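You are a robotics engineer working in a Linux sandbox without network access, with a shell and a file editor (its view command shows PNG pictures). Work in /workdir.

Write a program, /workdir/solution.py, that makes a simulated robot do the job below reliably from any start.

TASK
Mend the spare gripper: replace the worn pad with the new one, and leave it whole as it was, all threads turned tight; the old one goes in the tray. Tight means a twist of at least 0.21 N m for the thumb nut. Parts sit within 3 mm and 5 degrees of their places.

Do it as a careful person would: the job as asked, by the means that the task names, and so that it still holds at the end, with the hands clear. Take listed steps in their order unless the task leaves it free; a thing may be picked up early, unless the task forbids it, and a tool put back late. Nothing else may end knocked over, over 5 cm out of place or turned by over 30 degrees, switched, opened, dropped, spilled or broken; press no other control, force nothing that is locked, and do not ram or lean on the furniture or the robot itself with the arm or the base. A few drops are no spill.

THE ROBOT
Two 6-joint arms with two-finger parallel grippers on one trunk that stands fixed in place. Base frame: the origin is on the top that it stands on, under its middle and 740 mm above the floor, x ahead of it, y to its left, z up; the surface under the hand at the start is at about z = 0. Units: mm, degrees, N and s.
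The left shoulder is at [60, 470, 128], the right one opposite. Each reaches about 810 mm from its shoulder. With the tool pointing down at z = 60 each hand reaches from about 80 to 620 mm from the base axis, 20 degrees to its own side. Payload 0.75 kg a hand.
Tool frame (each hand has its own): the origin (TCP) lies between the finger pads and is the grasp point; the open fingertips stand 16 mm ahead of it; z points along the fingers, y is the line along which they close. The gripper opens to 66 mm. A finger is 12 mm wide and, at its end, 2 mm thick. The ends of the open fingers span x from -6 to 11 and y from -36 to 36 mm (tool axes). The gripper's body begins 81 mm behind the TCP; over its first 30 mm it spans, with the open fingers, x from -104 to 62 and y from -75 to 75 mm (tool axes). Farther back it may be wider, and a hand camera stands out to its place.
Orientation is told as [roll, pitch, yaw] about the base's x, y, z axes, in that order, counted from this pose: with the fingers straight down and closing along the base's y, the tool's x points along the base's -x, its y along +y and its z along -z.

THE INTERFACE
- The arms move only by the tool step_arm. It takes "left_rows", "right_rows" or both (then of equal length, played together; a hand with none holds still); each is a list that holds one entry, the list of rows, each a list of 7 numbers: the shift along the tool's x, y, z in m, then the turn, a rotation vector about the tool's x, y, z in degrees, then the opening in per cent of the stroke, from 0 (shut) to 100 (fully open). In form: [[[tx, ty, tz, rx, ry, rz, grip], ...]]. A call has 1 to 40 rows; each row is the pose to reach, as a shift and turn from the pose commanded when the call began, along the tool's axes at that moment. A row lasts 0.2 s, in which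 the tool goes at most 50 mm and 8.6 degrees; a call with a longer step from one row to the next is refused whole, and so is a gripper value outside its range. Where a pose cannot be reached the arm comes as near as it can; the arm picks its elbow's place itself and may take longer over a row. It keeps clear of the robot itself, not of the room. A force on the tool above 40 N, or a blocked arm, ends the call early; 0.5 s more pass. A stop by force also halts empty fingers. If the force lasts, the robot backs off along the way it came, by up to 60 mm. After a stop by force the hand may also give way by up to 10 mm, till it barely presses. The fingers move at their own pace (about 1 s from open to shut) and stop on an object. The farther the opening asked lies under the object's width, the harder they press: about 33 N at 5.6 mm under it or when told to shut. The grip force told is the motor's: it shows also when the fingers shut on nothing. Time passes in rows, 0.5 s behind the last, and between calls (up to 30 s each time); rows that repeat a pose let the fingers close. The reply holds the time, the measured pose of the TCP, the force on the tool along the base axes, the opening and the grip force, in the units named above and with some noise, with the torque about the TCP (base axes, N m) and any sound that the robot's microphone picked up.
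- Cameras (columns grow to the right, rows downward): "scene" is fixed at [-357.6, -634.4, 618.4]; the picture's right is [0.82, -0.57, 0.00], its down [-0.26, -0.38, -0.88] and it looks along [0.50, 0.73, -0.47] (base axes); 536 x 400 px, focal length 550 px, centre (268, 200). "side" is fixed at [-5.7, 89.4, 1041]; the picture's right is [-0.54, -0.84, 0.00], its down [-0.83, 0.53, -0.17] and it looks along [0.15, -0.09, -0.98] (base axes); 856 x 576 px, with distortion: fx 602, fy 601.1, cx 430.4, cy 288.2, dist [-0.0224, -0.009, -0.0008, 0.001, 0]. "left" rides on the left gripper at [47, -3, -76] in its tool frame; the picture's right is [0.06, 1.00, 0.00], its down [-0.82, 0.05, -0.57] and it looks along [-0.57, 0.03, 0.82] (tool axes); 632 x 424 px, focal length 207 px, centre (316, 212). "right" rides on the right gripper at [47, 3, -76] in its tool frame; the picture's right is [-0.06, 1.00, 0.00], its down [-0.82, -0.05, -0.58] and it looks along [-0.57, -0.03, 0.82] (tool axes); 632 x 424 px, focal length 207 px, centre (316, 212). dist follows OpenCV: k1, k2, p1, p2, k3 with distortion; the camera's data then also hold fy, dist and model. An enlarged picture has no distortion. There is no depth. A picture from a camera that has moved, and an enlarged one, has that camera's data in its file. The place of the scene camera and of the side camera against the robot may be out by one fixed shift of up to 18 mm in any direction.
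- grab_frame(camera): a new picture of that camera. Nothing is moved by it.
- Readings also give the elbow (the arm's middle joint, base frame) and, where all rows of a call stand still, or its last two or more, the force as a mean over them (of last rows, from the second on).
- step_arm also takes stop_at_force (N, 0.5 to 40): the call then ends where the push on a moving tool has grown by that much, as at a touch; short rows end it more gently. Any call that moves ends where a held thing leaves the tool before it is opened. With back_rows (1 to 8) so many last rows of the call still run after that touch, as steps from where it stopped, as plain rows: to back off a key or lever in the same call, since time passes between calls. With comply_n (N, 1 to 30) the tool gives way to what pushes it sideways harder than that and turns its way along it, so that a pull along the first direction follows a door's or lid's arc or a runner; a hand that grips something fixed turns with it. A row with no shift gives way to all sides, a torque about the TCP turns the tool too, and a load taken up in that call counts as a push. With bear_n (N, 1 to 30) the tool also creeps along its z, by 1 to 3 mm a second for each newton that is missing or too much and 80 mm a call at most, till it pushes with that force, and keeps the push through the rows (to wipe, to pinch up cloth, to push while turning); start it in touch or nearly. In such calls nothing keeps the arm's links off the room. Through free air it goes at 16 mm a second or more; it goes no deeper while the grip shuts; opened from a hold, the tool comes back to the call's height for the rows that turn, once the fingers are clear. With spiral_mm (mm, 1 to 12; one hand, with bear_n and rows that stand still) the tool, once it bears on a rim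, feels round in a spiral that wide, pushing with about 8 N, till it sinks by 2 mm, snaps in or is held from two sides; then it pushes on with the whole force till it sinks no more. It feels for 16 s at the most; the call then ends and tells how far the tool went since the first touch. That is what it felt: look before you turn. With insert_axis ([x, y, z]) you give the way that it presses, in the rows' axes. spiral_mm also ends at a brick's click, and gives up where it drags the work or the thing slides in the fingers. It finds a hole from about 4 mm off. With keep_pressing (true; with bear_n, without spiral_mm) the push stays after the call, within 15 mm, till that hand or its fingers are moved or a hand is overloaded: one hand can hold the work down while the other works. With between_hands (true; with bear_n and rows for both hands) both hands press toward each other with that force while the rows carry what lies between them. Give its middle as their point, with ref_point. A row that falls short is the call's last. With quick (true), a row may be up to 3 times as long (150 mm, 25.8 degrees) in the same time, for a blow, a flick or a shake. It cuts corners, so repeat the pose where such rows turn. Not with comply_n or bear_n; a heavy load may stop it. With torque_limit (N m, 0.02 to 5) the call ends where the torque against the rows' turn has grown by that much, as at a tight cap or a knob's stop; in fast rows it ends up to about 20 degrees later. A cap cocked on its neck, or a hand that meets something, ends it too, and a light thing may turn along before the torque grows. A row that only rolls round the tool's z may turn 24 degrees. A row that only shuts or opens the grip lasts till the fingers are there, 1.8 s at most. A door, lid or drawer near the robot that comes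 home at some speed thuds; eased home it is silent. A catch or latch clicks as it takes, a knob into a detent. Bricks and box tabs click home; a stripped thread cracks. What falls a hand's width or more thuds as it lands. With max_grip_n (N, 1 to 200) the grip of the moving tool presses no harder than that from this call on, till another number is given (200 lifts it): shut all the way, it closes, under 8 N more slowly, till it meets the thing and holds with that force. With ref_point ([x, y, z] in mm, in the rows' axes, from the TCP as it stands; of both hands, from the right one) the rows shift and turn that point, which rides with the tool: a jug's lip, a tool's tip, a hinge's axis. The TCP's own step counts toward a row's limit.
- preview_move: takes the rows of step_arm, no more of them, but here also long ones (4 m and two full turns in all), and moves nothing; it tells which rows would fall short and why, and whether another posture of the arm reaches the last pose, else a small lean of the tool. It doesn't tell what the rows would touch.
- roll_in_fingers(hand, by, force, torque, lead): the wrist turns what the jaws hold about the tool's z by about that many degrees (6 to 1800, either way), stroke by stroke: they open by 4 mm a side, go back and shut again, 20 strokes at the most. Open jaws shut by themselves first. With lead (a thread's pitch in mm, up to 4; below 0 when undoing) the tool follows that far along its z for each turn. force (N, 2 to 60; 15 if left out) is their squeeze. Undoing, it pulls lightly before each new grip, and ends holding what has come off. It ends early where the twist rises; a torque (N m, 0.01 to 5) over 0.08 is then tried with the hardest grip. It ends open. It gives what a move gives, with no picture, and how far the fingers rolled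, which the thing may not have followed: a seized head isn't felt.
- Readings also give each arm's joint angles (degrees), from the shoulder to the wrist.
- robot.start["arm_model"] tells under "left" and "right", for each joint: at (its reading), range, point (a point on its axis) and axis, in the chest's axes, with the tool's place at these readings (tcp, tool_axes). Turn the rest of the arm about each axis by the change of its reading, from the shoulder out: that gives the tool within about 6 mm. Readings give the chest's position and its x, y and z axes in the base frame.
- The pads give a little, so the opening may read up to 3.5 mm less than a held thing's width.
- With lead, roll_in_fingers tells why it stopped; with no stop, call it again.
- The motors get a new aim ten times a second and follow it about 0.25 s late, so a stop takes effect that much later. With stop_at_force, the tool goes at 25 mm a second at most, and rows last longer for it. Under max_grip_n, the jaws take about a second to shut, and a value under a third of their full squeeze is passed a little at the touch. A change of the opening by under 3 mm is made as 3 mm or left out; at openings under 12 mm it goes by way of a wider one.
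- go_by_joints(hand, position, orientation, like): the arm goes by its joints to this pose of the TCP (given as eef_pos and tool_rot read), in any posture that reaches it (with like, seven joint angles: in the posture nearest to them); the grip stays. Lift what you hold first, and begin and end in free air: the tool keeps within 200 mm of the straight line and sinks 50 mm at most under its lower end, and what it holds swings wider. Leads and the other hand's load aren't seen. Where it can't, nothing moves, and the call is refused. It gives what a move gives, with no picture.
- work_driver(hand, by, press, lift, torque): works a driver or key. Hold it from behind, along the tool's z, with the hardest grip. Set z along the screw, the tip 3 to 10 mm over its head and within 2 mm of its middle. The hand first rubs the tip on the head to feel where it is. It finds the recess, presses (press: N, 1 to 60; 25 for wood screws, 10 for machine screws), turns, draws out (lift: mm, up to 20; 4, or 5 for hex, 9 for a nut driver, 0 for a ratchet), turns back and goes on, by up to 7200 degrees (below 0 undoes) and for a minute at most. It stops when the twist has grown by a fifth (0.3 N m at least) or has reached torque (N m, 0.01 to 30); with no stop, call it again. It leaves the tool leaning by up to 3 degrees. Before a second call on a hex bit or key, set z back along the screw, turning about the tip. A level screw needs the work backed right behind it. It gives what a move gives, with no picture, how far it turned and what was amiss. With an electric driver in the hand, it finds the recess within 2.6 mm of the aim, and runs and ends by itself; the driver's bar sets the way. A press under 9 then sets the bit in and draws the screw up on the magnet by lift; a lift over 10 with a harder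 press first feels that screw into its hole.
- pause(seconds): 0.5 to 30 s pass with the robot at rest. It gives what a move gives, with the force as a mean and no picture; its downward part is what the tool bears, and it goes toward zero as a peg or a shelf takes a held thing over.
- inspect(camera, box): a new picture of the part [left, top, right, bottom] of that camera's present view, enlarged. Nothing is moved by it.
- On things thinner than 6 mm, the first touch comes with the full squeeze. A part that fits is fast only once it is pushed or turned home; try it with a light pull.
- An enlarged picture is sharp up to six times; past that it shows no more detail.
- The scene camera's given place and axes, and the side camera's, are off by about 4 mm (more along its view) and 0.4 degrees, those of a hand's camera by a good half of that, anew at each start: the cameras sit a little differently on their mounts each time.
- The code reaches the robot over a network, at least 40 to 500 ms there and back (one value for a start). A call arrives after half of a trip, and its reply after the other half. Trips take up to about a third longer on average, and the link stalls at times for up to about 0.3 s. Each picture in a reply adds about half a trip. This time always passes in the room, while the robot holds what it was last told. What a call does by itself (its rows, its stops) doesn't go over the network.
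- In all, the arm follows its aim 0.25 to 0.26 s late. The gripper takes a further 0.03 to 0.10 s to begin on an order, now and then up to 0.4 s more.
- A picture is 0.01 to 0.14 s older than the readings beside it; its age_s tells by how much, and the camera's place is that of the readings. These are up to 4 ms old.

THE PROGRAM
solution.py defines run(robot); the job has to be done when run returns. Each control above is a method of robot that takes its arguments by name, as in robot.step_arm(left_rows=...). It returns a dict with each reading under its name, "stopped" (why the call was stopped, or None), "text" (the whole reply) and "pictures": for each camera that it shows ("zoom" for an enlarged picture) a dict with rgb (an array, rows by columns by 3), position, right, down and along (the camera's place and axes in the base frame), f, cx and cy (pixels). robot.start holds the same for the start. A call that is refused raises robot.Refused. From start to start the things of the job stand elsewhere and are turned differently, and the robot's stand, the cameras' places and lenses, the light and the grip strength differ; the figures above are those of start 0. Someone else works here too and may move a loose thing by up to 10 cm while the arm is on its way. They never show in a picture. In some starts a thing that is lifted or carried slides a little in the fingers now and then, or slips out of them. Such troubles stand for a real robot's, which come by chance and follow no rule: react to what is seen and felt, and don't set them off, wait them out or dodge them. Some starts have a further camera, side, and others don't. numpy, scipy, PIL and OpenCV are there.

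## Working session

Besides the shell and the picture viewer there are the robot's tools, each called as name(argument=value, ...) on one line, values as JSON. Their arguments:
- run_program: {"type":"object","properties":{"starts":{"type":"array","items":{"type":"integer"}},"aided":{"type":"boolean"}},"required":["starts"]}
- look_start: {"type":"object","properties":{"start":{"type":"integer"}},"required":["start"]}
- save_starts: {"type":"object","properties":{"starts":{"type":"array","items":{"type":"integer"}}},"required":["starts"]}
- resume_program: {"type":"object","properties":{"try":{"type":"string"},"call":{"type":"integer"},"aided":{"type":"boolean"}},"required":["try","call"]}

Start 0 reads:
time: 0.0
left_eef_pos: [293.2, 198.5, 264.4]
left_tool_rot: [0.8, 0.7, -0.2]
left_wrist_force: [0.1, -0.9, -0.1]
left_moment: [-0.03, 0.01, 0.01]
left_opening: 66.0
left_finger_force: 0.1
left_joint angles: [49.3, 0.8, 0.0, 82.1, 0.1, 98.2, 49.1]
left_elbow: [101.8, 422.0, 427.0]
right_eef_pos: [284.0, -42.1, 262.7]
right_tool_rot: [-1.1, 0.7, 0.5]
right_wrist_force: [-0.1, -0.2, -0.7]
right_moment: [0.01, -0.01, 0.01]
right_opening: 66.0
right_finger_force: 0.0
right_joint angles: [62.3, 31.9, 0.0, 36.4, 0.1, 113.0, 61.8]
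right_elbow: [157.1, -285.1, 351.0]
chest position: [-0.1, 0.0, 128.0]
chest axes: [[1.0, -0.0004, 0.0], [0.0004, 1.0, 0.0], [0.0, 0.0, 1.0]]
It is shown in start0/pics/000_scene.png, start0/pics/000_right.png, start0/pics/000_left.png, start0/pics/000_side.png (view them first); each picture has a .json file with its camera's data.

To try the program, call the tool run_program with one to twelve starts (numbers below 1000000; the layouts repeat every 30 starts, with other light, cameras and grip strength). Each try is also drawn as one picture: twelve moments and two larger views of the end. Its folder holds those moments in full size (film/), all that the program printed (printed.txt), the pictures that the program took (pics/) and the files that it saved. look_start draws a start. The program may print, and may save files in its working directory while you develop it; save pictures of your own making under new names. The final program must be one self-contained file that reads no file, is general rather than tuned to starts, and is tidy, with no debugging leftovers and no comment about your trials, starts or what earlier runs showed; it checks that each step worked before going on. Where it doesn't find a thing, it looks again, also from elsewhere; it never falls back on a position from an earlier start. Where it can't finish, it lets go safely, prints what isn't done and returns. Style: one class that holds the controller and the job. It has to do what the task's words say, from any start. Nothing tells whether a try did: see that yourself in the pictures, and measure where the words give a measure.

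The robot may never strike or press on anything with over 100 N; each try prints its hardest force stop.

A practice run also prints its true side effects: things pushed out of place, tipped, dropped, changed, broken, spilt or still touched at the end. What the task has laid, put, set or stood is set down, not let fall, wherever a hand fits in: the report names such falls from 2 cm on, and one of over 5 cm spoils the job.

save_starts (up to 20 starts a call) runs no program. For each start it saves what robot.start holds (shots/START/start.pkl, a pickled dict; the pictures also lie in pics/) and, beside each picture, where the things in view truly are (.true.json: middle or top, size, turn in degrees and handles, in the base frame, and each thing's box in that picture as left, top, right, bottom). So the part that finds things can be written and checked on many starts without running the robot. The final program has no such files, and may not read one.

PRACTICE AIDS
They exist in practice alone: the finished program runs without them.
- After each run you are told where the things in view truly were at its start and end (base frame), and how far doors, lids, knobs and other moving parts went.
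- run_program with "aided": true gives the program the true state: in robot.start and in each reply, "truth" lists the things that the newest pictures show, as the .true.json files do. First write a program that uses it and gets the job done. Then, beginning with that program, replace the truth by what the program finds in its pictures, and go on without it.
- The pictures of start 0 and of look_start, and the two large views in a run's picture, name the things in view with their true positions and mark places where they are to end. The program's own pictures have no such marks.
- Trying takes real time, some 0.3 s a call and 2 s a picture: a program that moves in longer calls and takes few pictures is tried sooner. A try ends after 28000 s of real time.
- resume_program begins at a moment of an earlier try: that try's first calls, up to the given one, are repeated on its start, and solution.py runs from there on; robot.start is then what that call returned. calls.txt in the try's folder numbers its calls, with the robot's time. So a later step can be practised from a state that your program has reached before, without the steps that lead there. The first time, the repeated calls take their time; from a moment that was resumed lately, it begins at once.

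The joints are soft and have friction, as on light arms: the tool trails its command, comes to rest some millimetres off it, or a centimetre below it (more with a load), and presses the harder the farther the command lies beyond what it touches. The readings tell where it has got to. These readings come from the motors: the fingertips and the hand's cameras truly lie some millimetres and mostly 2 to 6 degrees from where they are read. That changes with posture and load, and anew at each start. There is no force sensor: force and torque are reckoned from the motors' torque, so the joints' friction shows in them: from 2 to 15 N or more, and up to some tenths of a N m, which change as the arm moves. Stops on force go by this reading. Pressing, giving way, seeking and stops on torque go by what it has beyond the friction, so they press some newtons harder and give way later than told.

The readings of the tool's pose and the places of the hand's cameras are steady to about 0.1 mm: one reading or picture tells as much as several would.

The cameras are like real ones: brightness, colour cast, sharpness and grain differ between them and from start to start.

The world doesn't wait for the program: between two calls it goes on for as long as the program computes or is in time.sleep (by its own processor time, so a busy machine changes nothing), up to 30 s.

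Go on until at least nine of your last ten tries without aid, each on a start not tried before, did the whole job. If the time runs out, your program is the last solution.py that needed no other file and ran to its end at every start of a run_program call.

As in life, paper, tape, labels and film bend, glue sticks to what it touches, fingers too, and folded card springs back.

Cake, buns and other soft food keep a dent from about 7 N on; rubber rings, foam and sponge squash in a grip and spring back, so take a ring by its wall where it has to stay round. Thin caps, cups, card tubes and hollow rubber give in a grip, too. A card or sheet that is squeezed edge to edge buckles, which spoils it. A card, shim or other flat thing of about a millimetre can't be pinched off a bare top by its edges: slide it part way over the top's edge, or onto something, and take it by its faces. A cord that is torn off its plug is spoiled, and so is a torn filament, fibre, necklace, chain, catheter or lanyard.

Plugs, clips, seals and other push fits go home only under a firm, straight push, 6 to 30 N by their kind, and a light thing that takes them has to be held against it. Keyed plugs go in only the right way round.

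```bash
cd /workdir; ls -laR . | head -50; for f in start0/pics/*.json; do echo $f; cat $f; echo; done; nproc; free -g; python3 -c "import cv2, scipy, numpy; print(cv2.__version__, scipy.__version__, numpy.__version__)"; pip list 2>/dev/null | head -80
```

```text
.:
total 16
drwxr-xr-x  4 agent agent 4096 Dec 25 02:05 .
drwxr-xr-x 22 root  root  4096 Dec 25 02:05 ..
drwxr-xr-x  2 agent agent 4096 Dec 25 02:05 pics
drwxr-xr-x  3 agent agent 4096 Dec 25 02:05 start0

./pics:
total 8
drwxr-xr-x 2 agent agent 4096 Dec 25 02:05 .
drwxr-xr-x 4 agent agent 4096 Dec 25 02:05 ..

./start0:
total 12
drwxr-xr-x 3 agent agent 4096 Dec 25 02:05 .
drwxr-xr-x 4 agent agent 4096 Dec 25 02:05 ..
drwxr-xr-x 2 agent agent 4096 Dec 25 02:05 pics

./start0/pics:
total 1880
drwxr-xr-x 2 agent agent   4096 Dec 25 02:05 .
drwxr-xr-x 3 agent agent   4096 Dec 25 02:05 ..
-rw-r--r-- 1 agent agent    194 Jan  1  1970 000_left.json
-rw-r--r-- 1 agent agent 385803 Jan  1  1970 000_left.png
-rw-r--r-- 1 agent agent    196 Jan  1  1970 000_right.json
-rw-r--r-- 1 agent agent 410671 Jan  1  1970 000_right.png
-rw-r--r-- 1 agent agent    197 Jan  1  1970 000_scene.json
-rw-r--r-- 1 agent agent 330493 Jan  1  1970 000_scene.png
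-rw-r--r-- 1 agent agent    273 Jan  1  1970 000_side.json
-rw-r--r-- 1 agent agent 763362 Jan  1  1970 000_side.png
start0/pics/000_left.json
{"position": [247.0, 195.2, 340.5], "right": [-0.0567, 0.9983, 0.0138], "down": [0.8248, 0.0391, 0.564], "along": [0.5625, 0.0433, -0.8256], "f": 206.6, "cx": 316.0, "cy": 212.0, "age_s": 0.054}
start0/pics/000_right.json
{"position": [236.9, -39.0, 339.7], "right": [0.0512, 0.9985, -0.021], "down": [0.8242, -0.0303, 0.5654], "along": [0.5639, -0.0462, -0.8245], "f": 206.6, "cx": 316.0, "cy": 212.0, "age_s": 0.034}
start0/pics/000_scene.json
{"position": [-357.6, -634.4, 618.4], "right": [0.8248, -0.5654, 0.0], "down": [-0.2638, -0.3849, -0.8845], "along": [0.5001, 0.7295, -0.4666], "f": 549.5, "cx": 268.0, "cy": 200.0, "age_s": 0.084}
start0/pics/000_side.json
{"position": [-5.7, 89.4, 1041.0], "right": [-0.5368, -0.8437, 0.0], "down": [-0.8308, 0.5287, -0.1741], "along": [0.1468, -0.0934, -0.9847], "f": 602.0, "cx": 430.4, "cy": 288.2, "fy": 601.1, "dist": [-0.0224, -0.009, -0.0008, 0.001, 0], "model": "radial", "age_s": 0.053}
2
               total        used        free      shared  buff/cache   available
Mem:               3           0           3           0           0           3
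Swap:              0           0           0
4.12.0 1.16.1 2.3.5
```

View /workdir/start0/pics/000_scene.png

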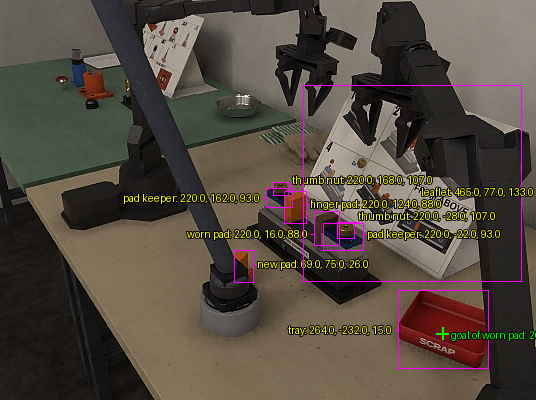

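View /workdir/start0/pics/000_right.png

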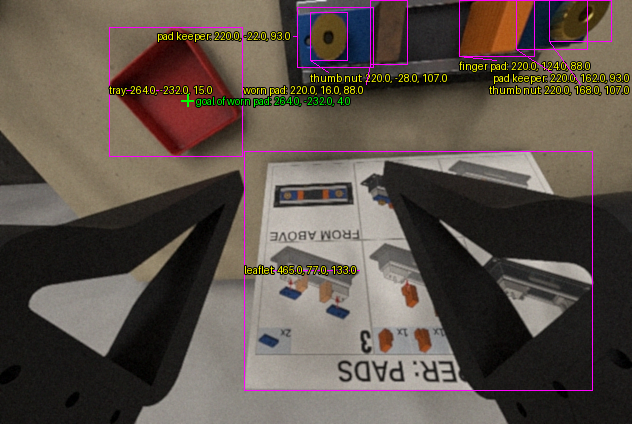

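View /workdir/start0/pics/000_left.png

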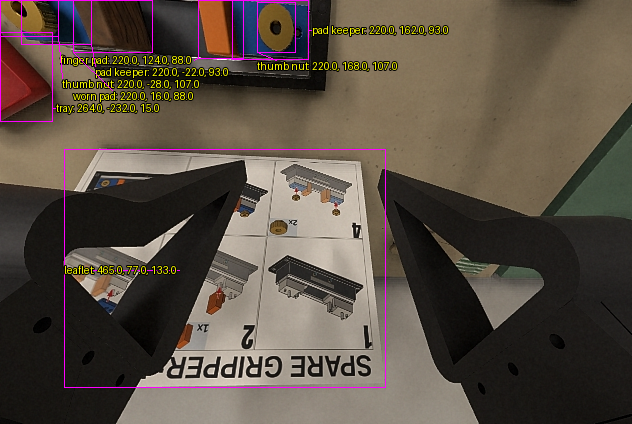

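View /workdir/start0/pics/000_side.png

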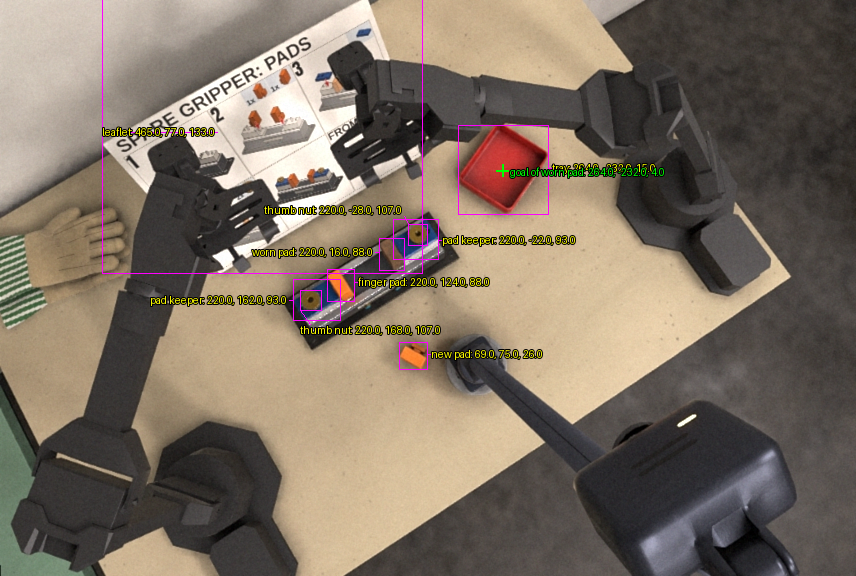

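save_starts(starts=[0,1,2,3,4,5,6,7,8,9,10,11,12,13,14,15,16,17,18,19])

```text
shots/0: start.pkl, pics/000_scene.true.json, pics/000_right.true.json, pics/000_left.true.json, pics/000_side.true.json
shots/1: start.pkl, pics/000_scene.true.json, pics/000_right.true.json, pics/000_left.true.json, pics/000_side.true.json
shots/2: start.pkl, pics/000_scene.true.json, pics/000_right.true.json, pics/000_left.true.json, pics/000_side.true.json
shots/3: start.pkl, pics/000_scene.true.json, pics/000_right.true.json, pics/000_left.true.json, pics/000_side.true.json
shots/4: start.pkl, pics/000_scene.true.json, pics/000_right.true.json, pics/000_left.true.json, pics/000_side.true.json
shots/5: start.pkl, pics/000_scene.true.json, pics/000_right.true.json, pics/000_left.true.json, pics/000_side.true.json
shots/6: start.pkl, pics/000_scene.true.json, pics/000_right.true.json, pics/000_left.true.json, pics/000_side.true.json
shots/7: start.pkl, pics/000_scene.true.json, pics/000_right.true.json, pics/000_left.true.json, pics/000_side.true.json
shots/8: start.pkl, pics/000_scene.true.json, pics/000_right.true.json, pics/000_left.true.json, pics/000_side.true.json
shots/9: start.pkl, pics/000_scene.true.json, pics/000_right.true.json, pics/000_left.true.json, pics/000_side.true.json
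shots/10: start.pkl, pics/000_scene.true.json, pics/000_right.true.json, pics/000_left.true.json, pics/000_side.true.json
shots/11: start.pkl, pics/000_scene.true.json, pics/000_right.true.json, pics/000_left.true.json, pics/000_side.true.json
shots/12: start.pkl, pics/000_scene.true.json, pics/000_right.true.json, pics/000_left.true.json, pics/000_side.true.json
shots/13: start.pkl, pics/000_scene.true.json, pics/000_right.true.json, pics/000_left.true.json, pics/000_side.true.json
shots/14: start.pkl, pics/000_scene.true.json, pics/000_right.true.json, pics/000_left.true.json, pics/000_side.true.json
shots/15: start.pkl, pics/000_scene.true.json, pics/000_right.true.json, pics/000_left.true.json, pics/000_side.true.json
shots/16: start.pkl, pics/000_scene.true.json, pics/000_right.true.json, pics/000_left.true.json, pics/000_side.true.json
shots/17: start.pkl, pics/000_scene.true.json, pics/000_right.true.json, pics/000_left.true.json, pics/000_side.true.json
shots/18: start.pkl, pics/000_scene.true.json, pics/000_right.true.json, pics/000_left.true.json, pics/000_side.true.json
shots/19: start.pkl, pics/000_scene.true.json, pics/000_right.true.json, pics/000_left.true.json, pics/000_side.true.json
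```

```bash
cd /workdir; ls shots/0 shots/0/pics shots/1/pics; cat shots/0/pics/000_side.true.json; echo; python3 -c "
import pickle
d=pickle.load(open('shots/0/start.pkl','rb'))
for k,v in d.items():
    if k=='pictures':
        for c,p in v.items(): print(c,{a:(b.shape if a=='rgb' else b) for a,b in p.items()})
    else: print(k,repr(v))
"
```

```text
shots/0:
pics
start.pkl

shots/0/pics:
000_left.json
000_left.png
000_left.true.json
000_right.json
000_right.png
000_right.true.json
000_scene.json
000_scene.png
000_scene.true.json
000_side.json
000_side.png
000_side.true.json

shots/1/pics:
000_left.json
000_left.png
000_left.true.json
000_right.json
000_right.png
000_right.true.json
000_scene.json
000_scene.png
000_scene.true.json
000_side.json
000_side.png
000_side.true.json
{"time_s": 0.0, "things": [{"name": "finger pad", "centre": [220.0, 124.0, 88.0], "size": [33.0, 40.0, 52.0], "yaw": 90.0, "tilt": 0, "foot_top_z": [62.0, 114.0], "box": [327, 269, 354, 301]}, {"name": "pad keeper", "centre": [220.0, 162.0, 93.0], "size": [64.0, 36.0, 10.0], "yaw": 90.0, "tilt": 0, "foot_top_z": [88.0, 98.0], "box": [293, 279, 340, 320]}, {"name": "new pad", "centre": [69.0, 75.0, 26.0], "size": [33.0, 40.0, 52.0], "yaw": -61.0, "tilt": 0, "foot_top_z": [0.0, 52.0], "box": [399, 342, 427, 369]}, {"name": "pad keeper", "centre": [220.0, -22.0, 93.0], "size": [64.0, 36.0, 10.0], "yaw": -90.0, "tilt": 0, "foot_top_z": [88.0, 98.0], "box": [393, 219, 438, 259]}, {"name": "thumb nut", "centre": [220.0, 168.0, 107.0], "size": [30.0, 30.0, 18.0], "yaw": -90.0, "tilt": 0, "foot_top_z": [98.0, 116.0], "box": [300, 290, 321, 310]}, {"name": "thumb nut", "centre": [220.0, -28.0, 107.0], "size": [30.0, 30.0, 18.0], "yaw": -90.0, "tilt": 0, "foot_top_z": [98.0, 116.0], "box": [408, 224, 427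, 245]}, {"name": "worn pad", "centre": [220.0, 16.0, 88.0], "size": [33.0, 40.0, 52.0], "yaw": -90.0, "tilt": 0, "foot_top_z": [62.0, 114.0], "box": [379, 238, 404, 270]}, {"name": "scrap tray", "top": [264.0, -232.0, 4.0], "size": [124.0, 104.0], "yaw": -67.0}, {"name": "leaflet", "centre": [465.0, 77.0, 133.0], "size": [420.0, 193.0, 265.0], "yaw": -91.0, "tilt": 0, "foot_top_z": [0.0, 265.0], "box": [102, -3, 422, 273]}, {"name": "tray", "centre": [264.0, -232.0, 15.0], "size": [130.0, 110.0, 30.0], "yaw": -67.0, "tilt": 0, "foot_top_z": [0.0, 30.0], "box": [458, 125, 548, 214]}]}
stopped None
text 'time: 0.0\nleft_eef_pos: [293.2, 198.5, 264.4]\nleft_tool_rot: [0.8, 0.7, -0.2]\nleft_wrist_force: [0.1, -0.9, -0.1]\nleft_moment: [-0.03, 0.01, 0.01]\nleft_opening: 66.0\nleft_finger_force: 0.1\nleft_joint angles: [49.3, 0.8, 0.0, 82.1, 0.1, 98.2, 49.1]\nleft_elbow: [101.8, 422.0, 427.0]\nright_eef_pos: [284.0, -42.1, 262.7]\nright_tool_rot: [-1.1, 0.7, 0.5]\nright_wrist_force: [-0.1, -0.2, -0.7]\nright_moment: [0.01, -0.01, 0.01]\nright_opening: 66.0\nright_finger_force: 0.0\nright_joint angles: [62.3, 31.9, 0.0, 36.4, 0.1, 113.0, 61.8]\nright_elbow: [157.1, -285.1, 351.0]\nchest position: [-0.1, 0.0, 128.0]\nchest axes: [[1.0, -0.0004, 0.0], [0.0004, 1.0, 0.0], [0.0, 0.0, 1.0]]'
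time 0.0
left_eef_pos [293.2, 198.5, 264.4]
left_tool_rot [0.8, 0.7, -0.2]
left_wrist_force [0.1, -0.9, -0.1]
left_moment [-0.03, 0.01, 0.01]
left_opening 66.0
left_finger_force 0.1
left_joint angles [49.3, 0.8, 0.0, 82.1, 0.1, 98.2, 49.1]
left_elbow [101.8, 422.0, 427.0]
right_eef_pos [284.0, -42.1, 262.7]
right_tool_rot [-1.1, 0.7, 0.5]
right_wrist_force [-0.1, -0.2, -0.7]
right_moment [0.01, -0.01, 0.01]
right_opening 66.0
right_finger_force 0.0
right_joint angles [62.3, 31.9, 0.0, 36.4, 0.1, 113.0, 61.8]
right_elbow [157.1, -285.1, 351.0]
chest position [-0.1, 0.0, 128.0]
chest axes [[1.0, -0.0004, 0.0], [0.0004, 1.0, 0.0], [0.0, 0.0, 1.0]]
scene {'position': array([-357.6, -634.4,  618.4]), 'right': array([ 0.8248, -0.5654,  0.    ]), 'down': array([-0.2638, -0.3849, -0.8845]), 'along': array([ 0.5001,  0.7295, -0.4666]), 'f': 549.5, 'cx': 268.0, 'cy': 200.0, 'age_s': 0.084, 'rgb': (400, 536, 3)}
right {'position': array([236.9, -39. , 339.7]), 'right': array([ 0.0512,  0.9985, -0.021 ]), 'down': array([ 0.8242, -0.0303,  0.5654]), 'along': array([ 0.5639, -0.0462, -0.8245]), 'f': 206.6, 'cx': 316.0, 'cy': 212.0, 'age_s': 0.034, 'rgb': (424, 632, 3)}
left {'position': array([247. , 195.2, 340.5]), 'right': array([-0.0567,  0.9983,  0.0138]), 'down': array([0.8248, 0.0391, 0.564 ]), 'along': array([ 0.5625,  0.0433, -0.8256]), 'f': 206.6, 'cx': 316.0, 'cy': 212.0, 'age_s': 0.054, 'rgb': (424, 632, 3)}
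side {'position': array([  -5.7,   89.4, 1041. ]), 'right': array([-0.5368, -0.8437,  0.    ]), 'down': array([-0.8308,  0.5287, -0.1741]), 'along': array([ 0.1468, -0.0934, -0.9847]), 'f': 602.0, 'cx': 430.4, 'cy': 288.2, 'fy': 601.1, 'dist': array([-0.0224, -0.009 , -0.0008,  0.001 ,  0.    ]), 'model': 'radial', 'age_s': 0.053, 'rgb': (576, 856, 3)}
arm_model {'left': {'at': [49.3, 0.82, 0.0, 82.09, 0.06, 98.22, 49.1], 'range': [[-175.0, 175.0], [-104.0, 70.0], [0.0, 0.0], [2.0, 178.0], [-175.0, 175.0], [-105.0, 126.0], [-175.0, 175.0]], 'point': [[60.0, 470.0, -48.0], [60.0, 470.0, 0.0], [60.0, 470.0, 0.0], [101.6, 421.6, 299.2], [231.1, 271.1, 323.8], [295.8, 195.9, 336.2], [294.3, 197.4, 231.4]], 'axis': [[0.0, 0.0, -1.0], [0.7581, 0.6521, 0.0], [0.0, 0.0, 0.0], [0.7581, 0.6521, 0.0], [-0.6471, 0.7523, -0.1234], [0.7582, 0.652, -0.0011], [0.0137, -0.0143, 0.9998]], 'slides': [False, False, False, False, False, False, False], 'tcp': [293.1, 198.8, 136.5], 'tool_axes': [[-0.9999, 0.0027, 0.0129], [0.0029, 0.9999, 0.0142], [-0.0129, 0.0143, -0.9998]]}, 'right': {'at': [62.32, 31.88, 0.0, 36.41, 0.12, 113.0, 61.82], 'range': [[-175.0, 175.0], [-104.0, 70.0], [0.0, 0.0], [2.0, 178.0], [-175.0, 175.0], [-105.0, 126.0], [-175.0, 175.0]], 'point': [[60.0, -470.0, -48.0], [60.0, -470.0, 0.0], [60.0, -470.0, 0.0], [157.1, -284.9, 223.3], [243.4, -120.4, 297.3], [286.6, -38.1, 334.3], [285.3, -40.1, 229.6]], 'axis': [[0.0, 0.0, 1.0], [-0.8855, 0.4646, 0.0], [0.0, 0.0, 0.0], [-0.8855, 0.4646, 0.0], [0.4316, 0.8227, 0.37], [-0.8859, 0.4639, 0.002], [-0.0121, -0.0189, -0.9997]], 'slides': [False, False, False, False, False, False, False], 'tcp': [284.2, -41.9, 134.6], 'tool_axes': [[-0.9999, -0.0085, 0.0115], [-0.0088, 0.9998, -0.0188], [-0.0113, -0.0189, -0.9998]]}}
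```

```bash
cd /workdir; cat > summ.py <<'E'
import json,glob,pickle,sys,os
for s in range(30):
    if not os.path.exists(f'shots/{s}'): continue
    d=pickle.load(open(f'shots/{s}/start.pkl','rb'))
    th={}
    for f in sorted(glob.glob(f'shots/{s}/pics/*.true.json')):
        for t in json.load(open(f))['things']:
            if 'centre' in t: th[(t['name'],tuple(t['centre']))]=t
    print('---',s,list(d['pictures']),d['left_eef_pos'],d['right_eef_pos'],d['chest position'], d['pictures']['scene']['position'], d['pictures'].get('side',{}).get('position'), d['pictures']['left']['f'],d['pictures']['left']['rgb'].shape)
    for k in sorted(th): 
        t=th[k]; print('   ',t['name'],t['centre'],t['size'],t['yaw'],t['tilt'])
E
python3 summ.py
```

```text
--- 0 ['scene', 'right', 'left', 'side'] [293.2, 198.5, 264.4] [284.0, -42.1, 262.7] [-0.1, 0.0, 128.0] [-357.6 -634.4  618.4] [  -5.7   89.4 1041. ] 206.6 (424, 632, 3)
    finger pad [220.0, 124.0, 88.0] [33.0, 40.0, 52.0] 90.0 0
    leaflet [465.0, 77.0, 133.0] [420.0, 193.0, 265.0] -91.0 0
    new pad [69.0, 75.0, 26.0] [33.0, 40.0, 52.0] -61.0 0
    pad keeper [220.0, -22.0, 93.0] [64.0, 36.0, 10.0] -90.0 0
    pad keeper [220.0, 162.0, 93.0] [64.0, 36.0, 10.0] 90.0 0
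    thumb nut [220.0, -28.0, 107.0] [30.0, 30.0, 18.0] -90.0 0
    thumb nut [220.0, 168.0, 107.0] [30.0, 30.0, 18.0] -90.0 0
    tray [264.0, -232.0, 15.0] [130.0, 110.0, 30.0] -67.0 0
    worn pad [220.0, 16.0, 88.0] [33.0, 40.0, 52.0] -90.0 0
--- 1 ['scene', 'right', 'left', 'side'] [336.3, 108.5, 262.8] [292.1, -199.5, 307.4] [-0.1, 0.0, 128.1] [-192.4  403.6  712. ] [ 117.9  -34.2 1018.4] 206.6 (424, 632, 3)
    finger pad [270.0, 24.0, 88.0] [33.0, 40.0, 52.0] 90.0 0
    leaflet [551.0, -60.0, 133.0] [420.0, 193.0, 265.0] -95.0 0
    new pad [155.0, 40.0, 26.0] [33.0, 40.0, 52.0] -143.0 0
    pad keeper [270.0, -122.0, 93.0] [64.0, 36.0, 10.0] -90.0 0
    pad keeper [270.0, 62.0, 93.0] [64.0, 36.0, 10.0] 90.0 0
    thumb nut [270.0, -128.0, 107.0] [30.0, 30.0, 18.0] -90.0 0
    thumb nut [270.0, 68.0, 107.0] [30.0, 30.0, 18.0] -90.0 0
    tray [287.0, -290.0, 15.0] [130.0, 110.0, 30.0] -88.0 0
    worn pad [270.0, -84.0, 88.0] [33.0, 40.0, 52.0] -90.0 0
--- 2 ['scene', 'right', 'left', 'side'] [336.3, 249.0, 264.2] [339.0, -97.3, 262.5] [-0.1, 0.0, 127.7] [-195.   584.7  598. ] [-70.8  47.2 951.1] 206.6 (424, 632, 3)
    finger pad [270.0, 124.0, 88.0] [33.0, 40.0, 52.0] 90.0 0
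    leaflet [469.0, -28.0, 133.0] [420.0, 193.0, 265.0] -91.0 0
    new pad [135.0, 52.0, 26.0] [33.0, 40.0, 52.0] -46.0 0
    pad keeper [270.0, -22.0, 93.0] [64.0, 36.0, 10.0] -90.0 0
    pad keeper [270.0, 162.0, 93.0] [64.0, 36.0, 10.0] 90.0 0
    thumb nut [270.0, -28.0, 107.0] [30.0, 30.0, 18.0] -90.0 0
    thumb nut [270.0, 168.0, 107.0] [30.0, 30.0, 18.0] -90.0 0
    tray [151.0, -179.0, 15.0] [130.0, 110.0, 30.0] -89.0 0
    worn pad [270.0, 16.0, 88.0] [33.0, 40.0, 52.0] -90.0 0
--- 3 ['scene', 'right', 'left', 'side'] [332.6, 120.5, 263.0] [298.6, -189.1, 264.4] [0.1, -0.0, 128.0] [-278.1 -635.1  576.4] [-58.   44.6 946.8] 206.6 (424, 632, 3)
    finger pad [270.0, 24.0, 88.0] [33.0, 40.0, 52.0] 90.0 0
    leaflet [470.0, -114.0, 133.0] [420.0, 193.0, 265.0] -93.0 0
    new pad [176.0, 156.0, 26.0] [33.0, 40.0, 52.0] 47.0 0
    pad keeper [270.0, -122.0, 93.0] [64.0, 36.0, 10.0] -90.0 0
    pad keeper [270.0, 62.0, 93.0] [64.0, 36.0, 10.0] 90.0 0
    thumb nut [270.0, -128.0, 107.0] [30.0, 30.0, 18.0] -90.0 0
    thumb nut [270.0, 68.0, 107.0] [30.0, 30.0, 18.0] -90.0 0
    tray [237.0, -306.0, 15.0] [130.0, 110.0, 30.0] -81.0 0
    worn pad [270.0, -84.0, 88.0] [33.0, 40.0, 52.0] -90.0 0
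--- 4 ['scene', 'right', 'left', 'side'] [331.9, 121.5, 262.6] [317.4, -154.2, 285.2] [0.0, -0.2, 127.9] [-250.5  413.7  704.9] [ 114.3 -236.   979.5] 206.6 (424, 632, 3)
    finger pad [270.0, 24.0, 88.0] [33.0, 40.0, 52.0] 90.0 0
    leaflet [525.0, -97.0, 133.0] [420.0, 193.0, 265.0] -87.0 0
    new pad [192.0, 228.0, 26.0] [33.0, 40.0, 52.0] 147.0 0
    pad keeper [270.0, -122.0, 93.0] [64.0, 36.0, 10.0] -90.0 0
    pad keeper [270.0, 62.0, 93.0] [64.0, 36.0, 10.0] 90.0 0
    thumb nut [270.0, -128.0, 107.0] [30.0, 30.0, 18.0] -90.0 0
    thumb nut [270.0, 68.0, 107.0] [30.0, 30.0, 18.0] -90.0 0
    tray [176.0, -271.0, 15.0] [130.0, 110.0, 30.0] -88.0 0
    worn pad [270.0, -84.0, 88.0] [33.0, 40.0, 52.0] -90.0 0
--- 5 ['scene', 'right', 'left', 'side'] [285.2, 43.0, 262.6] [294.3, -195.6, 264.3] [0.0, 0.0, 127.9] [-237.1  341.1  669.2] [ -58.6 -155.3  954.9] 206.6 (424, 632, 3)
    finger pad [270.0, -26.0, 88.0] [33.0, 40.0, 52.0] 90.0 0
    leaflet [474.0, -183.0, 133.0] [420.0, 193.0, 265.0] -93.0 0
    new pad [285.0, 124.0, 26.0] [33.0, 40.0, 52.0] -126.0 0
    pad keeper [270.0, -172.0, 93.0] [64.0, 36.0, 10.0] -90.0 0
    pad keeper [270.0, 12.0, 93.0] [64.0, 36.0, 10.0] 90.0 0
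    thumb nut [270.0, -178.0, 107.0] [30.0, 30.0, 18.0] -90.0 0
    thumb nut [270.0, 18.0, 107.0] [30.0, 30.0, 18.0] -90.0 0
    tray [225.0, -344.0, 15.0] [130.0, 110.0, 30.0] -124.0 0
    worn pad [270.0, -134.0, 88.0] [33.0, 40.0, 52.0] -90.0 0
--- 6 ['scene', 'right', 'left', 'side'] [311.7, 168.4, 263.7] [284.5, -40.2, 262.9] [-0.1, -0.1, 128.1] [-329.6 -513.8  702.9] [-123.1  143.1  974.1] 206.6 (424, 632, 3)
    finger pad [170.0, 74.0, 88.0] [33.0, 40.0, 52.0] 90.0 0
    leaflet [400.0, 33.0, 133.0] [420.0, 193.0, 265.0] -100.0 0
    new pad [165.0, 240.0, 26.0] [33.0, 40.0, 52.0] -92.0 0
    pad keeper [170.0, -72.0, 93.0] [64.0, 36.0, 10.0] -90.0 0
    pad keeper [170.0, 112.0, 93.0] [64.0, 36.0, 10.0] 90.0 0
    thumb nut [170.0, -78.0, 107.0] [30.0, 30.0, 18.0] -90.0 0
    thumb nut [170.0, 118.0, 107.0] [30.0, 30.0, 18.0] -90.0 0
    tray [74.0, -249.0, 15.0] [130.0, 110.0, 30.0] -60.0 0
    work gloves [502.0, 459.0, 13.0] [270.0, 161.0, 26.0] -102.0 0
    worn pad [170.0, -34.0, 88.0] [33.0, 40.0, 52.0] -90.0 0
--- 7 ['scene', 'right', 'left', 'side'] [281.0, 65.5, 262.4] [256.4, -132.5, 306.4] [-0.1, -0.1, 128.0] [-578.7 1009.2 1063.2] [ 67.6   8.6 998.7] 206.6 (424, 632, 3)
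    finger pad [220.0, 24.0, 88.0] [33.0, 40.0, 52.0] 90.0 0
    leaflet [448.0, -55.0, 133.0] [420.0, 193.0, 265.0] -88.0 0
    new pad [143.0, 205.0, 26.0] [33.0, 40.0, 52.0] -153.0 0
    pad keeper [220.0, -122.0, 93.0] [64.0, 36.0, 10.0] -90.0 0
    pad keeper [220.0, 62.0, 93.0] [64.0, 36.0, 10.0] 90.0 0
    thumb nut [220.0, -128.0, 107.0] [30.0, 30.0, 18.0] -90.0 0
    thumb nut [220.0, 68.0, 107.0] [30.0, 30.0, 18.0] -90.0 0
    tray [228.0, -307.0, 15.0] [130.0, 110.0, 30.0] -93.0 0
    worn pad [220.0, -84.0, 88.0] [33.0, 40.0, 52.0] -90.0 0
--- 8 ['scene', 'right', 'left', 'side'] [292.4, 200.0, 318.1] [300.1, -470.7, 324.0] [-0.0, 0.1, 128.1] [-428.3  441.9  808.1] [-178.6 -104.5 1102.6] 206.6 (424, 632, 3)
    finger pad [170.0, 74.0, 88.0] [33.0, 40.0, 52.0] 90.0 0
    leaflet [451.0, -54.0, 133.0] [420.0, 193.0, 265.0] -93.0 0
    new pad [16.0, 321.0, 26.0] [33.0, 40.0, 52.0] 97.0 0
    pad keeper [170.0, -72.0, 93.0] [64.0, 36.0, 10.0] -90.0 0
    pad keeper [170.0, 112.0, 93.0] [64.0, 36.0, 10.0] 90.0 0
    thumb nut [170.0, -78.0, 107.0] [30.0, 30.0, 18.0] -90.0 0
    thumb nut [170.0, 118.0, 107.0] [30.0, 30.0, 18.0] -90.0 0
    worn pad [170.0, -34.0, 88.0] [33.0, 40.0, 52.0] -90.0 0
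--- 9 ['scene', 'right', 'left', 'side'] [282.4, 60.4, 262.7] [316.0, -274.2, 300.8] [0.0, -0.1, 127.9] [-172.8  355.1  705. ] [  -9.3 -204.8  954.7] 206.6 (424, 632, 3)
    finger pad [270.0, 24.0, 88.0] [33.0, 40.0, 52.0] 90.0 0
    leaflet [486.0, -115.0, 133.0] [420.0, 193.0, 265.0] -81.0 0
    new pad [150.0, -66.0, 26.0] [33.0, 40.0, 52.0] -10.0 0
    pad keeper [270.0, -122.0, 93.0] [64.0, 36.0, 10.0] -90.0 0
    pad keeper [270.0, 62.0, 93.0] [64.0, 36.0, 10.0] 90.0 0
    thumb nut [270.0, -128.0, 107.0] [30.0, 30.0, 18.0] -90.0 0
    thumb nut [270.0, 68.0, 107.0] [30.0, 30.0, 18.0] -90.0 0
    tray [222.0, -309.0, 15.0] [130.0, 110.0, 30.0] -77.0 0
    worn pad [270.0, -84.0, 88.0] [33.0, 40.0, 52.0] -90.0 0
--- 10 ['scene', 'right', 'left', 'side'] [305.3, 178.8, 264.1] [342.3, -82.3, 262.1] [-0.1, -0.1, 128.1] [-184.7  406.9  769.3] [ -76.  -155.2  945.8] 206.6 (424, 632, 3)
    finger pad [220.0, 74.0, 88.0] [33.0, 40.0, 52.0] 90.0 0
    leaflet [453.0, -9.0, 133.0] [420.0, 193.0, 265.0] -92.0 0
    new pad [124.0, 178.0, 26.0] [33.0, 40.0, 52.0] -94.0 0
    pad keeper [220.0, -72.0, 93.0] [64.0, 36.0, 10.0] -90.0 0
    pad keeper [220.0, 112.0, 93.0] [64.0, 36.0, 10.0] 90.0 0
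    thumb nut [220.0, -78.0, 107.0] [30.0, 30.0, 18.0] -90.0 0
    thumb nut [220.0, 118.0, 107.0] [30.0, 30.0, 18.0] -90.0 0
    tray [122.0, -177.0, 15.0] [130.0, 110.0, 30.0] -56.0 0
    worn pad [220.0, -34.0, 88.0] [33.0, 40.0, 52.0] -90.0 0
--- 11 ['scene', 'right', 'left', 'side'] [268.0, 109.4, 295.8] [267.8, -107.0, 284.9] [-0.1, -0.0, 128.0] [-270.2  497.6  622.9] [-75.1 -95.3 987.8] 206.6 (424, 632, 3)
    finger pad [320.0, 74.0, 88.0] [33.0, 40.0, 52.0] 90.0 0
    leaflet [594.0, -39.0, 133.0] [420.0, 193.0, 265.0] -79.0 0
    new pad [116.0, 183.0, 26.0] [33.0, 40.0, 52.0] -141.0 0
    pad keeper [320.0, -72.0, 93.0] [64.0, 36.0, 10.0] -90.0 0
    pad keeper [320.0, 112.0, 93.0] [64.0, 36.0, 10.0] 90.0 0
    thumb nut [320.0, -78.0, 107.0] [30.0, 30.0, 18.0] -90.0 0
    thumb nut [320.0, 118.0, 107.0] [30.0, 30.0, 18.0] -90.0 0
    tray [320.0, -236.0, 15.0] [130.0, 110.0, 30.0] -90.0 0
    worn pad [320.0, -34.0, 88.0] [33.0, 40.0, 52.0] -90.0 0
--- 12 ['scene', 'right', 'left', 'side'] [293.4, 198.9, 316.1] [341.0, -87.4, 262.6] [0.0, 0.1, 127.9] [-573.5 -948.9 1208.5] [-82.2 -19.8 959.1] 206.6 (424, 632, 3)
    finger pad [270.0, 124.0, 88.0] [33.0, 40.0, 52.0] 90.0 0
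    leaflet [496.0, -54.0, 133.0] [420.0, 193.0, 265.0] -86.0 0
    new pad [140.0, 55.0, 26.0] [33.0, 40.0, 52.0] 31.0 0
    pad keeper [270.0, -22.0, 93.0] [64.0, 36.0, 10.0] -90.0 0
    pad keeper [270.0, 162.0, 93.0] [64.0, 36.0, 10.0] 90.0 0
    thumb nut [270.0, -28.0, 107.0] [30.0, 30.0, 18.0] -90.0 0
    thumb nut [270.0, 168.0, 107.0] [30.0, 30.0, 18.0] -90.0 0
    tray [279.0, -213.0, 15.0] [130.0, 110.0, 30.0] -107.0 0
    worn pad [270.0, 16.0, 88.0] [33.0, 40.0, 52.0] -90.0 0
--- 13 ['scene', 'right', 'left', 'side'] [279.1, 218.3, 309.9] [282.7, -52.2, 262.3] [-0.0, -0.1, 128.2] [-284.3  454.   672.8] [ -91.9 -199.6  947.2] 206.6 (424, 632, 3)
    finger pad [270.0, 124.0, 88.0] [33.0, 40.0, 52.0] 90.0 0
    leaflet [511.0, -21.0, 133.0] [420.0, 193.0, 265.0] -93.0 0
    new pad [108.0, 55.0, 26.0] [33.0, 40.0, 52.0] -121.0 0
    pad keeper [270.0, -22.0, 93.0] [64.0, 36.0, 10.0] -90.0 0
    pad keeper [270.0, 162.0, 93.0] [64.0, 36.0, 10.0] 90.0 0
    thumb nut [270.0, -28.0, 107.0] [30.0, 30.0, 18.0] -90.0 0
    thumb nut [270.0, 168.0, 107.0] [30.0, 30.0, 18.0] -90.0 0
    tray [236.0, -203.0, 15.0] [130.0, 110.0, 30.0] -60.0 0
    worn pad [270.0, 16.0, 88.0] [33.0, 40.0, 52.0] -90.0 0
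--- 14 ['scene', 'right', 'left', 'side'] [409.2, 427.4, 264.6] [300.3, -470.0, 323.9] [-0.2, 0.1, 128.0] [-185.2  414.4  982.7] [-207.5 -195.9 1445.5] 206.6 (424, 632, 3)
    finger pad [220.0, 124.0, 88.0] [33.0, 40.0, 52.0] 90.0 0
    leaflet [464.0, 77.0, 133.0] [420.0, 193.0, 265.0] -82.0 0
    new pad [260.0, 379.0, 26.0] [33.0, 40.0, 52.0] 164.0 0
    pad keeper [220.0, -22.0, 93.0] [64.0, 36.0, 10.0] -90.0 0
    pad keeper [220.0, 162.0, 93.0] [64.0, 36.0, 10.0] 90.0 0
    thumb nut [220.0, -28.0, 107.0] [30.0, 30.0, 18.0] -90.0 0
    thumb nut [220.0, 168.0, 107.0] [30.0, 30.0, 18.0] -90.0 0
    tray [139.0, -194.0, 15.0] [130.0, 110.0, 30.0] -65.0 0
    work gloves [552.0, 509.0, 13.0] [270.0, 161.0, 26.0] -102.0 0
    worn pad [220.0, 16.0, 88.0] [33.0, 40.0, 52.0] -90.0 0
--- 15 ['scene', 'right', 'left', 'side'] [282.7, 214.4, 295.7] [342.2, -82.2, 262.1] [0.0, 0.0, 127.9] [-220.   452.3  689.4] [ 70.1 -95.2 993.9] 206.6 (424, 632, 3)
    finger pad [270.0, 124.0, 88.0] [33.0, 40.0, 52.0] 90.0 0
    leaflet [572.0, 40.0, 133.0] [420.0, 193.0, 265.0] -79.0 0
    new pad [147.0, 136.0, 26.0] [33.0, 40.0, 52.0] -134.0 0
    pad keeper [270.0, -22.0, 93.0] [64.0, 36.0, 10.0] -90.0 0
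    pad keeper [270.0, 162.0, 93.0] [64.0, 36.0, 10.0] 90.0 0
    thumb nut [270.0, -28.0, 107.0] [30.0, 30.0, 18.0] -90.0 0
    thumb nut [270.0, 168.0, 107.0] [30.0, 30.0, 18.0] -90.0 0
    tray [155.0, -194.0, 15.0] [130.0, 110.0, 30.0] -119.0 0
    worn pad [270.0, 16.0, 88.0] [33.0, 40.0, 52.0] -90.0 0
--- 16 ['scene', 'right', 'left', 'side'] [306.6, 177.6, 288.8] [325.5, -135.8, 263.1] [0.0, 0.1, 128.1] [-280.2 -494.4  698.8] [ 168.5 -303.3 1364.5] 206.6 (424, 632, 3)
    finger pad [270.0, 74.0, 88.0] [33.0, 40.0, 52.0] 90.0 0
    leaflet [572.0, -35.0, 133.0] [420.0, 193.0, 265.0] -94.0 0
    new pad [215.0, 257.0, 26.0] [33.0, 40.0, 52.0] 124.0 0
    pad keeper [270.0, -72.0, 93.0] [64.0, 36.0, 10.0] -90.0 0
    pad keeper [270.0, 112.0, 93.0] [64.0, 36.0, 10.0] 90.0 0
    thumb nut [270.0, -78.0, 107.0] [30.0, 30.0, 18.0] -90.0 0
    thumb nut [270.0, 118.0, 107.0] [30.0, 30.0, 18.0] -90.0 0
    tray [265.0, -290.0, 15.0] [130.0, 110.0, 30.0] -72.0 0
    worn pad [270.0, -34.0, 88.0] [33.0, 40.0, 52.0] -90.0 0
--- 17 ['scene', 'right', 'left', 'side'] [322.7, 144.5, 263.3] [279.8, -64.5, 262.8] [0.1, -0.0, 128.0] [ 483.6 -592.1  644. ] [-360.7  491.   447.6] 206.6 (424, 632, 3)
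    finger pad [270.0, 124.0, 88.0] [33.0, 40.0, 52.0] 90.0 0
    leaflet [501.0, 7.0, 133.0] [420.0, 193.0, 265.0] -89.0 0
    new pad [351.0, 5.0, 26.0] [33.0, 40.0, 52.0] 169.0 0
    pad keeper [270.0, -22.0, 93.0] [64.0, 36.0, 10.0] -90.0 0
    pad keeper [270.0, 162.0, 93.0] [64.0, 36.0, 10.0] 90.0 0
    thumb nut [270.0, -28.0, 107.0] [30.0, 30.0, 18.0] -90.0 0
    thumb nut [270.0, 168.0, 107.0] [30.0, 30.0, 18.0] -90.0 0
    tray [163.0, -220.0, 15.0] [130.0, 110.0, 30.0] -104.0 0
    worn pad [270.0, 16.0, 88.0] [33.0, 40.0, 52.0] -90.0 0
--- 18 ['scene', 'right', 'left', 'side'] [313.9, 162.7, 264.1] [339.6, -94.6, 263.1] [-0.0, -0.0, 128.0] [-187.1  365.6  752.9] [-107.5  115.5 1304. ] 206.6 (424, 632, 3)
    finger pad [320.0, 124.0, 88.0] [33.0, 40.0, 52.0] 90.0 0
    leaflet [637.0, 96.0, 133.0] [420.0, 193.0, 265.0] -86.0 0
    new pad [417.0, 67.0, 26.0] [33.0, 40.0, 52.0] 180.0 0
    pad keeper [320.0, -22.0, 93.0] [64.0, 36.0, 10.0] -90.0 0
    pad keeper [320.0, 162.0, 93.0] [64.0, 36.0, 10.0] 90.0 0
    thumb nut [320.0, -28.0, 107.0] [30.0, 30.0, 18.0] -90.0 0
    thumb nut [320.0, 168.0, 107.0] [30.0, 30.0, 18.0] -90.0 0
    tray [278.0, -216.0, 15.0] [130.0, 110.0, 30.0] -126.0 0
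    worn pad [320.0, 16.0, 88.0] [33.0, 40.0, 52.0] -90.0 0
--- 19 ['scene', 'right', 'left', 'side'] [310.4, 169.9, 263.7] [277.8, -75.8, 285.2] [0.1, 0.2, 128.0] [-414.6  364.6 1131.4] [-136.2 -155.7  962.2] 206.6 (424, 632, 3)
    finger pad [170.0, 74.0, 88.0] [33.0, 40.0, 52.0] 90.0 0
    leaflet [478.0, -67.0, 133.0] [420.0, 193.0, 265.0] -84.0 0
    new pad [70.0, 147.0, 26.0] [33.0, 40.0, 52.0] 55.0 0
    pad keeper [170.0, -72.0, 93.0] [64.0, 36.0, 10.0] -90.0 0
    pad keeper [170.0, 112.0, 93.0] [64.0, 36.0, 10.0] 90.0 0
    thumb nut [170.0, -78.0, 107.0] [30.0, 30.0, 18.0] -90.0 0
    thumb nut [170.0, 118.0, 107.0] [30.0, 30.0, 18.0] -90.0 0
    tray [228.0, -249.0, 15.0] [130.0, 110.0, 30.0] -97.0 0
    work gloves [502.0, 459.0, 13.0] [270.0, 161.0, 26.0] -102.0 0
    worn pad [170.0, -34.0, 88.0] [33.0, 40.0, 52.0] -90.0 0
```

save_starts(starts=[20,21,22,23,24,25,26,27,28,29])

```text
shots/20: start.pkl, pics/000_scene.true.json, pics/000_right.true.json, pics/000_left.true.json, pics/000_side.true.json
shots/21: start.pkl, pics/000_scene.true.json, pics/000_right.true.json, pics/000_left.true.json, pics/000_side.true.json
shots/22: start.pkl, pics/000_scene.true.json, pics/000_right.true.json, pics/000_left.true.json, pics/000_side.true.json
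shots/23: start.pkl, pics/000_scene.true.json, pics/000_right.true.json, pics/000_left.true.json, pics/000_side.true.json
shots/24: start.pkl, pics/000_scene.true.json, pics/000_right.true.json, pics/000_left.true.json, pics/000_side.true.json
shots/25: start.pkl, pics/000_scene.true.json, pics/000_right.true.json, pics/000_left.true.json, pics/000_side.true.json
shots/26: start.pkl, pics/000_scene.true.json, pics/000_right.true.json, pics/000_left.true.json, pics/000_side.true.json
shots/27: start.pkl, pics/000_scene.true.json, pics/000_right.true.json, pics/000_left.true.json, pics/000_side.true.json
shots/28: start.pkl, pics/000_scene.true.json, pics/000_right.true.json, pics/000_left.true.json, pics/000_side.true.json
shots/29: start.pkl, pics/000_scene.true.json, pics/000_right.true.json, pics/000_left.true.json, pics/000_side.true.json
```

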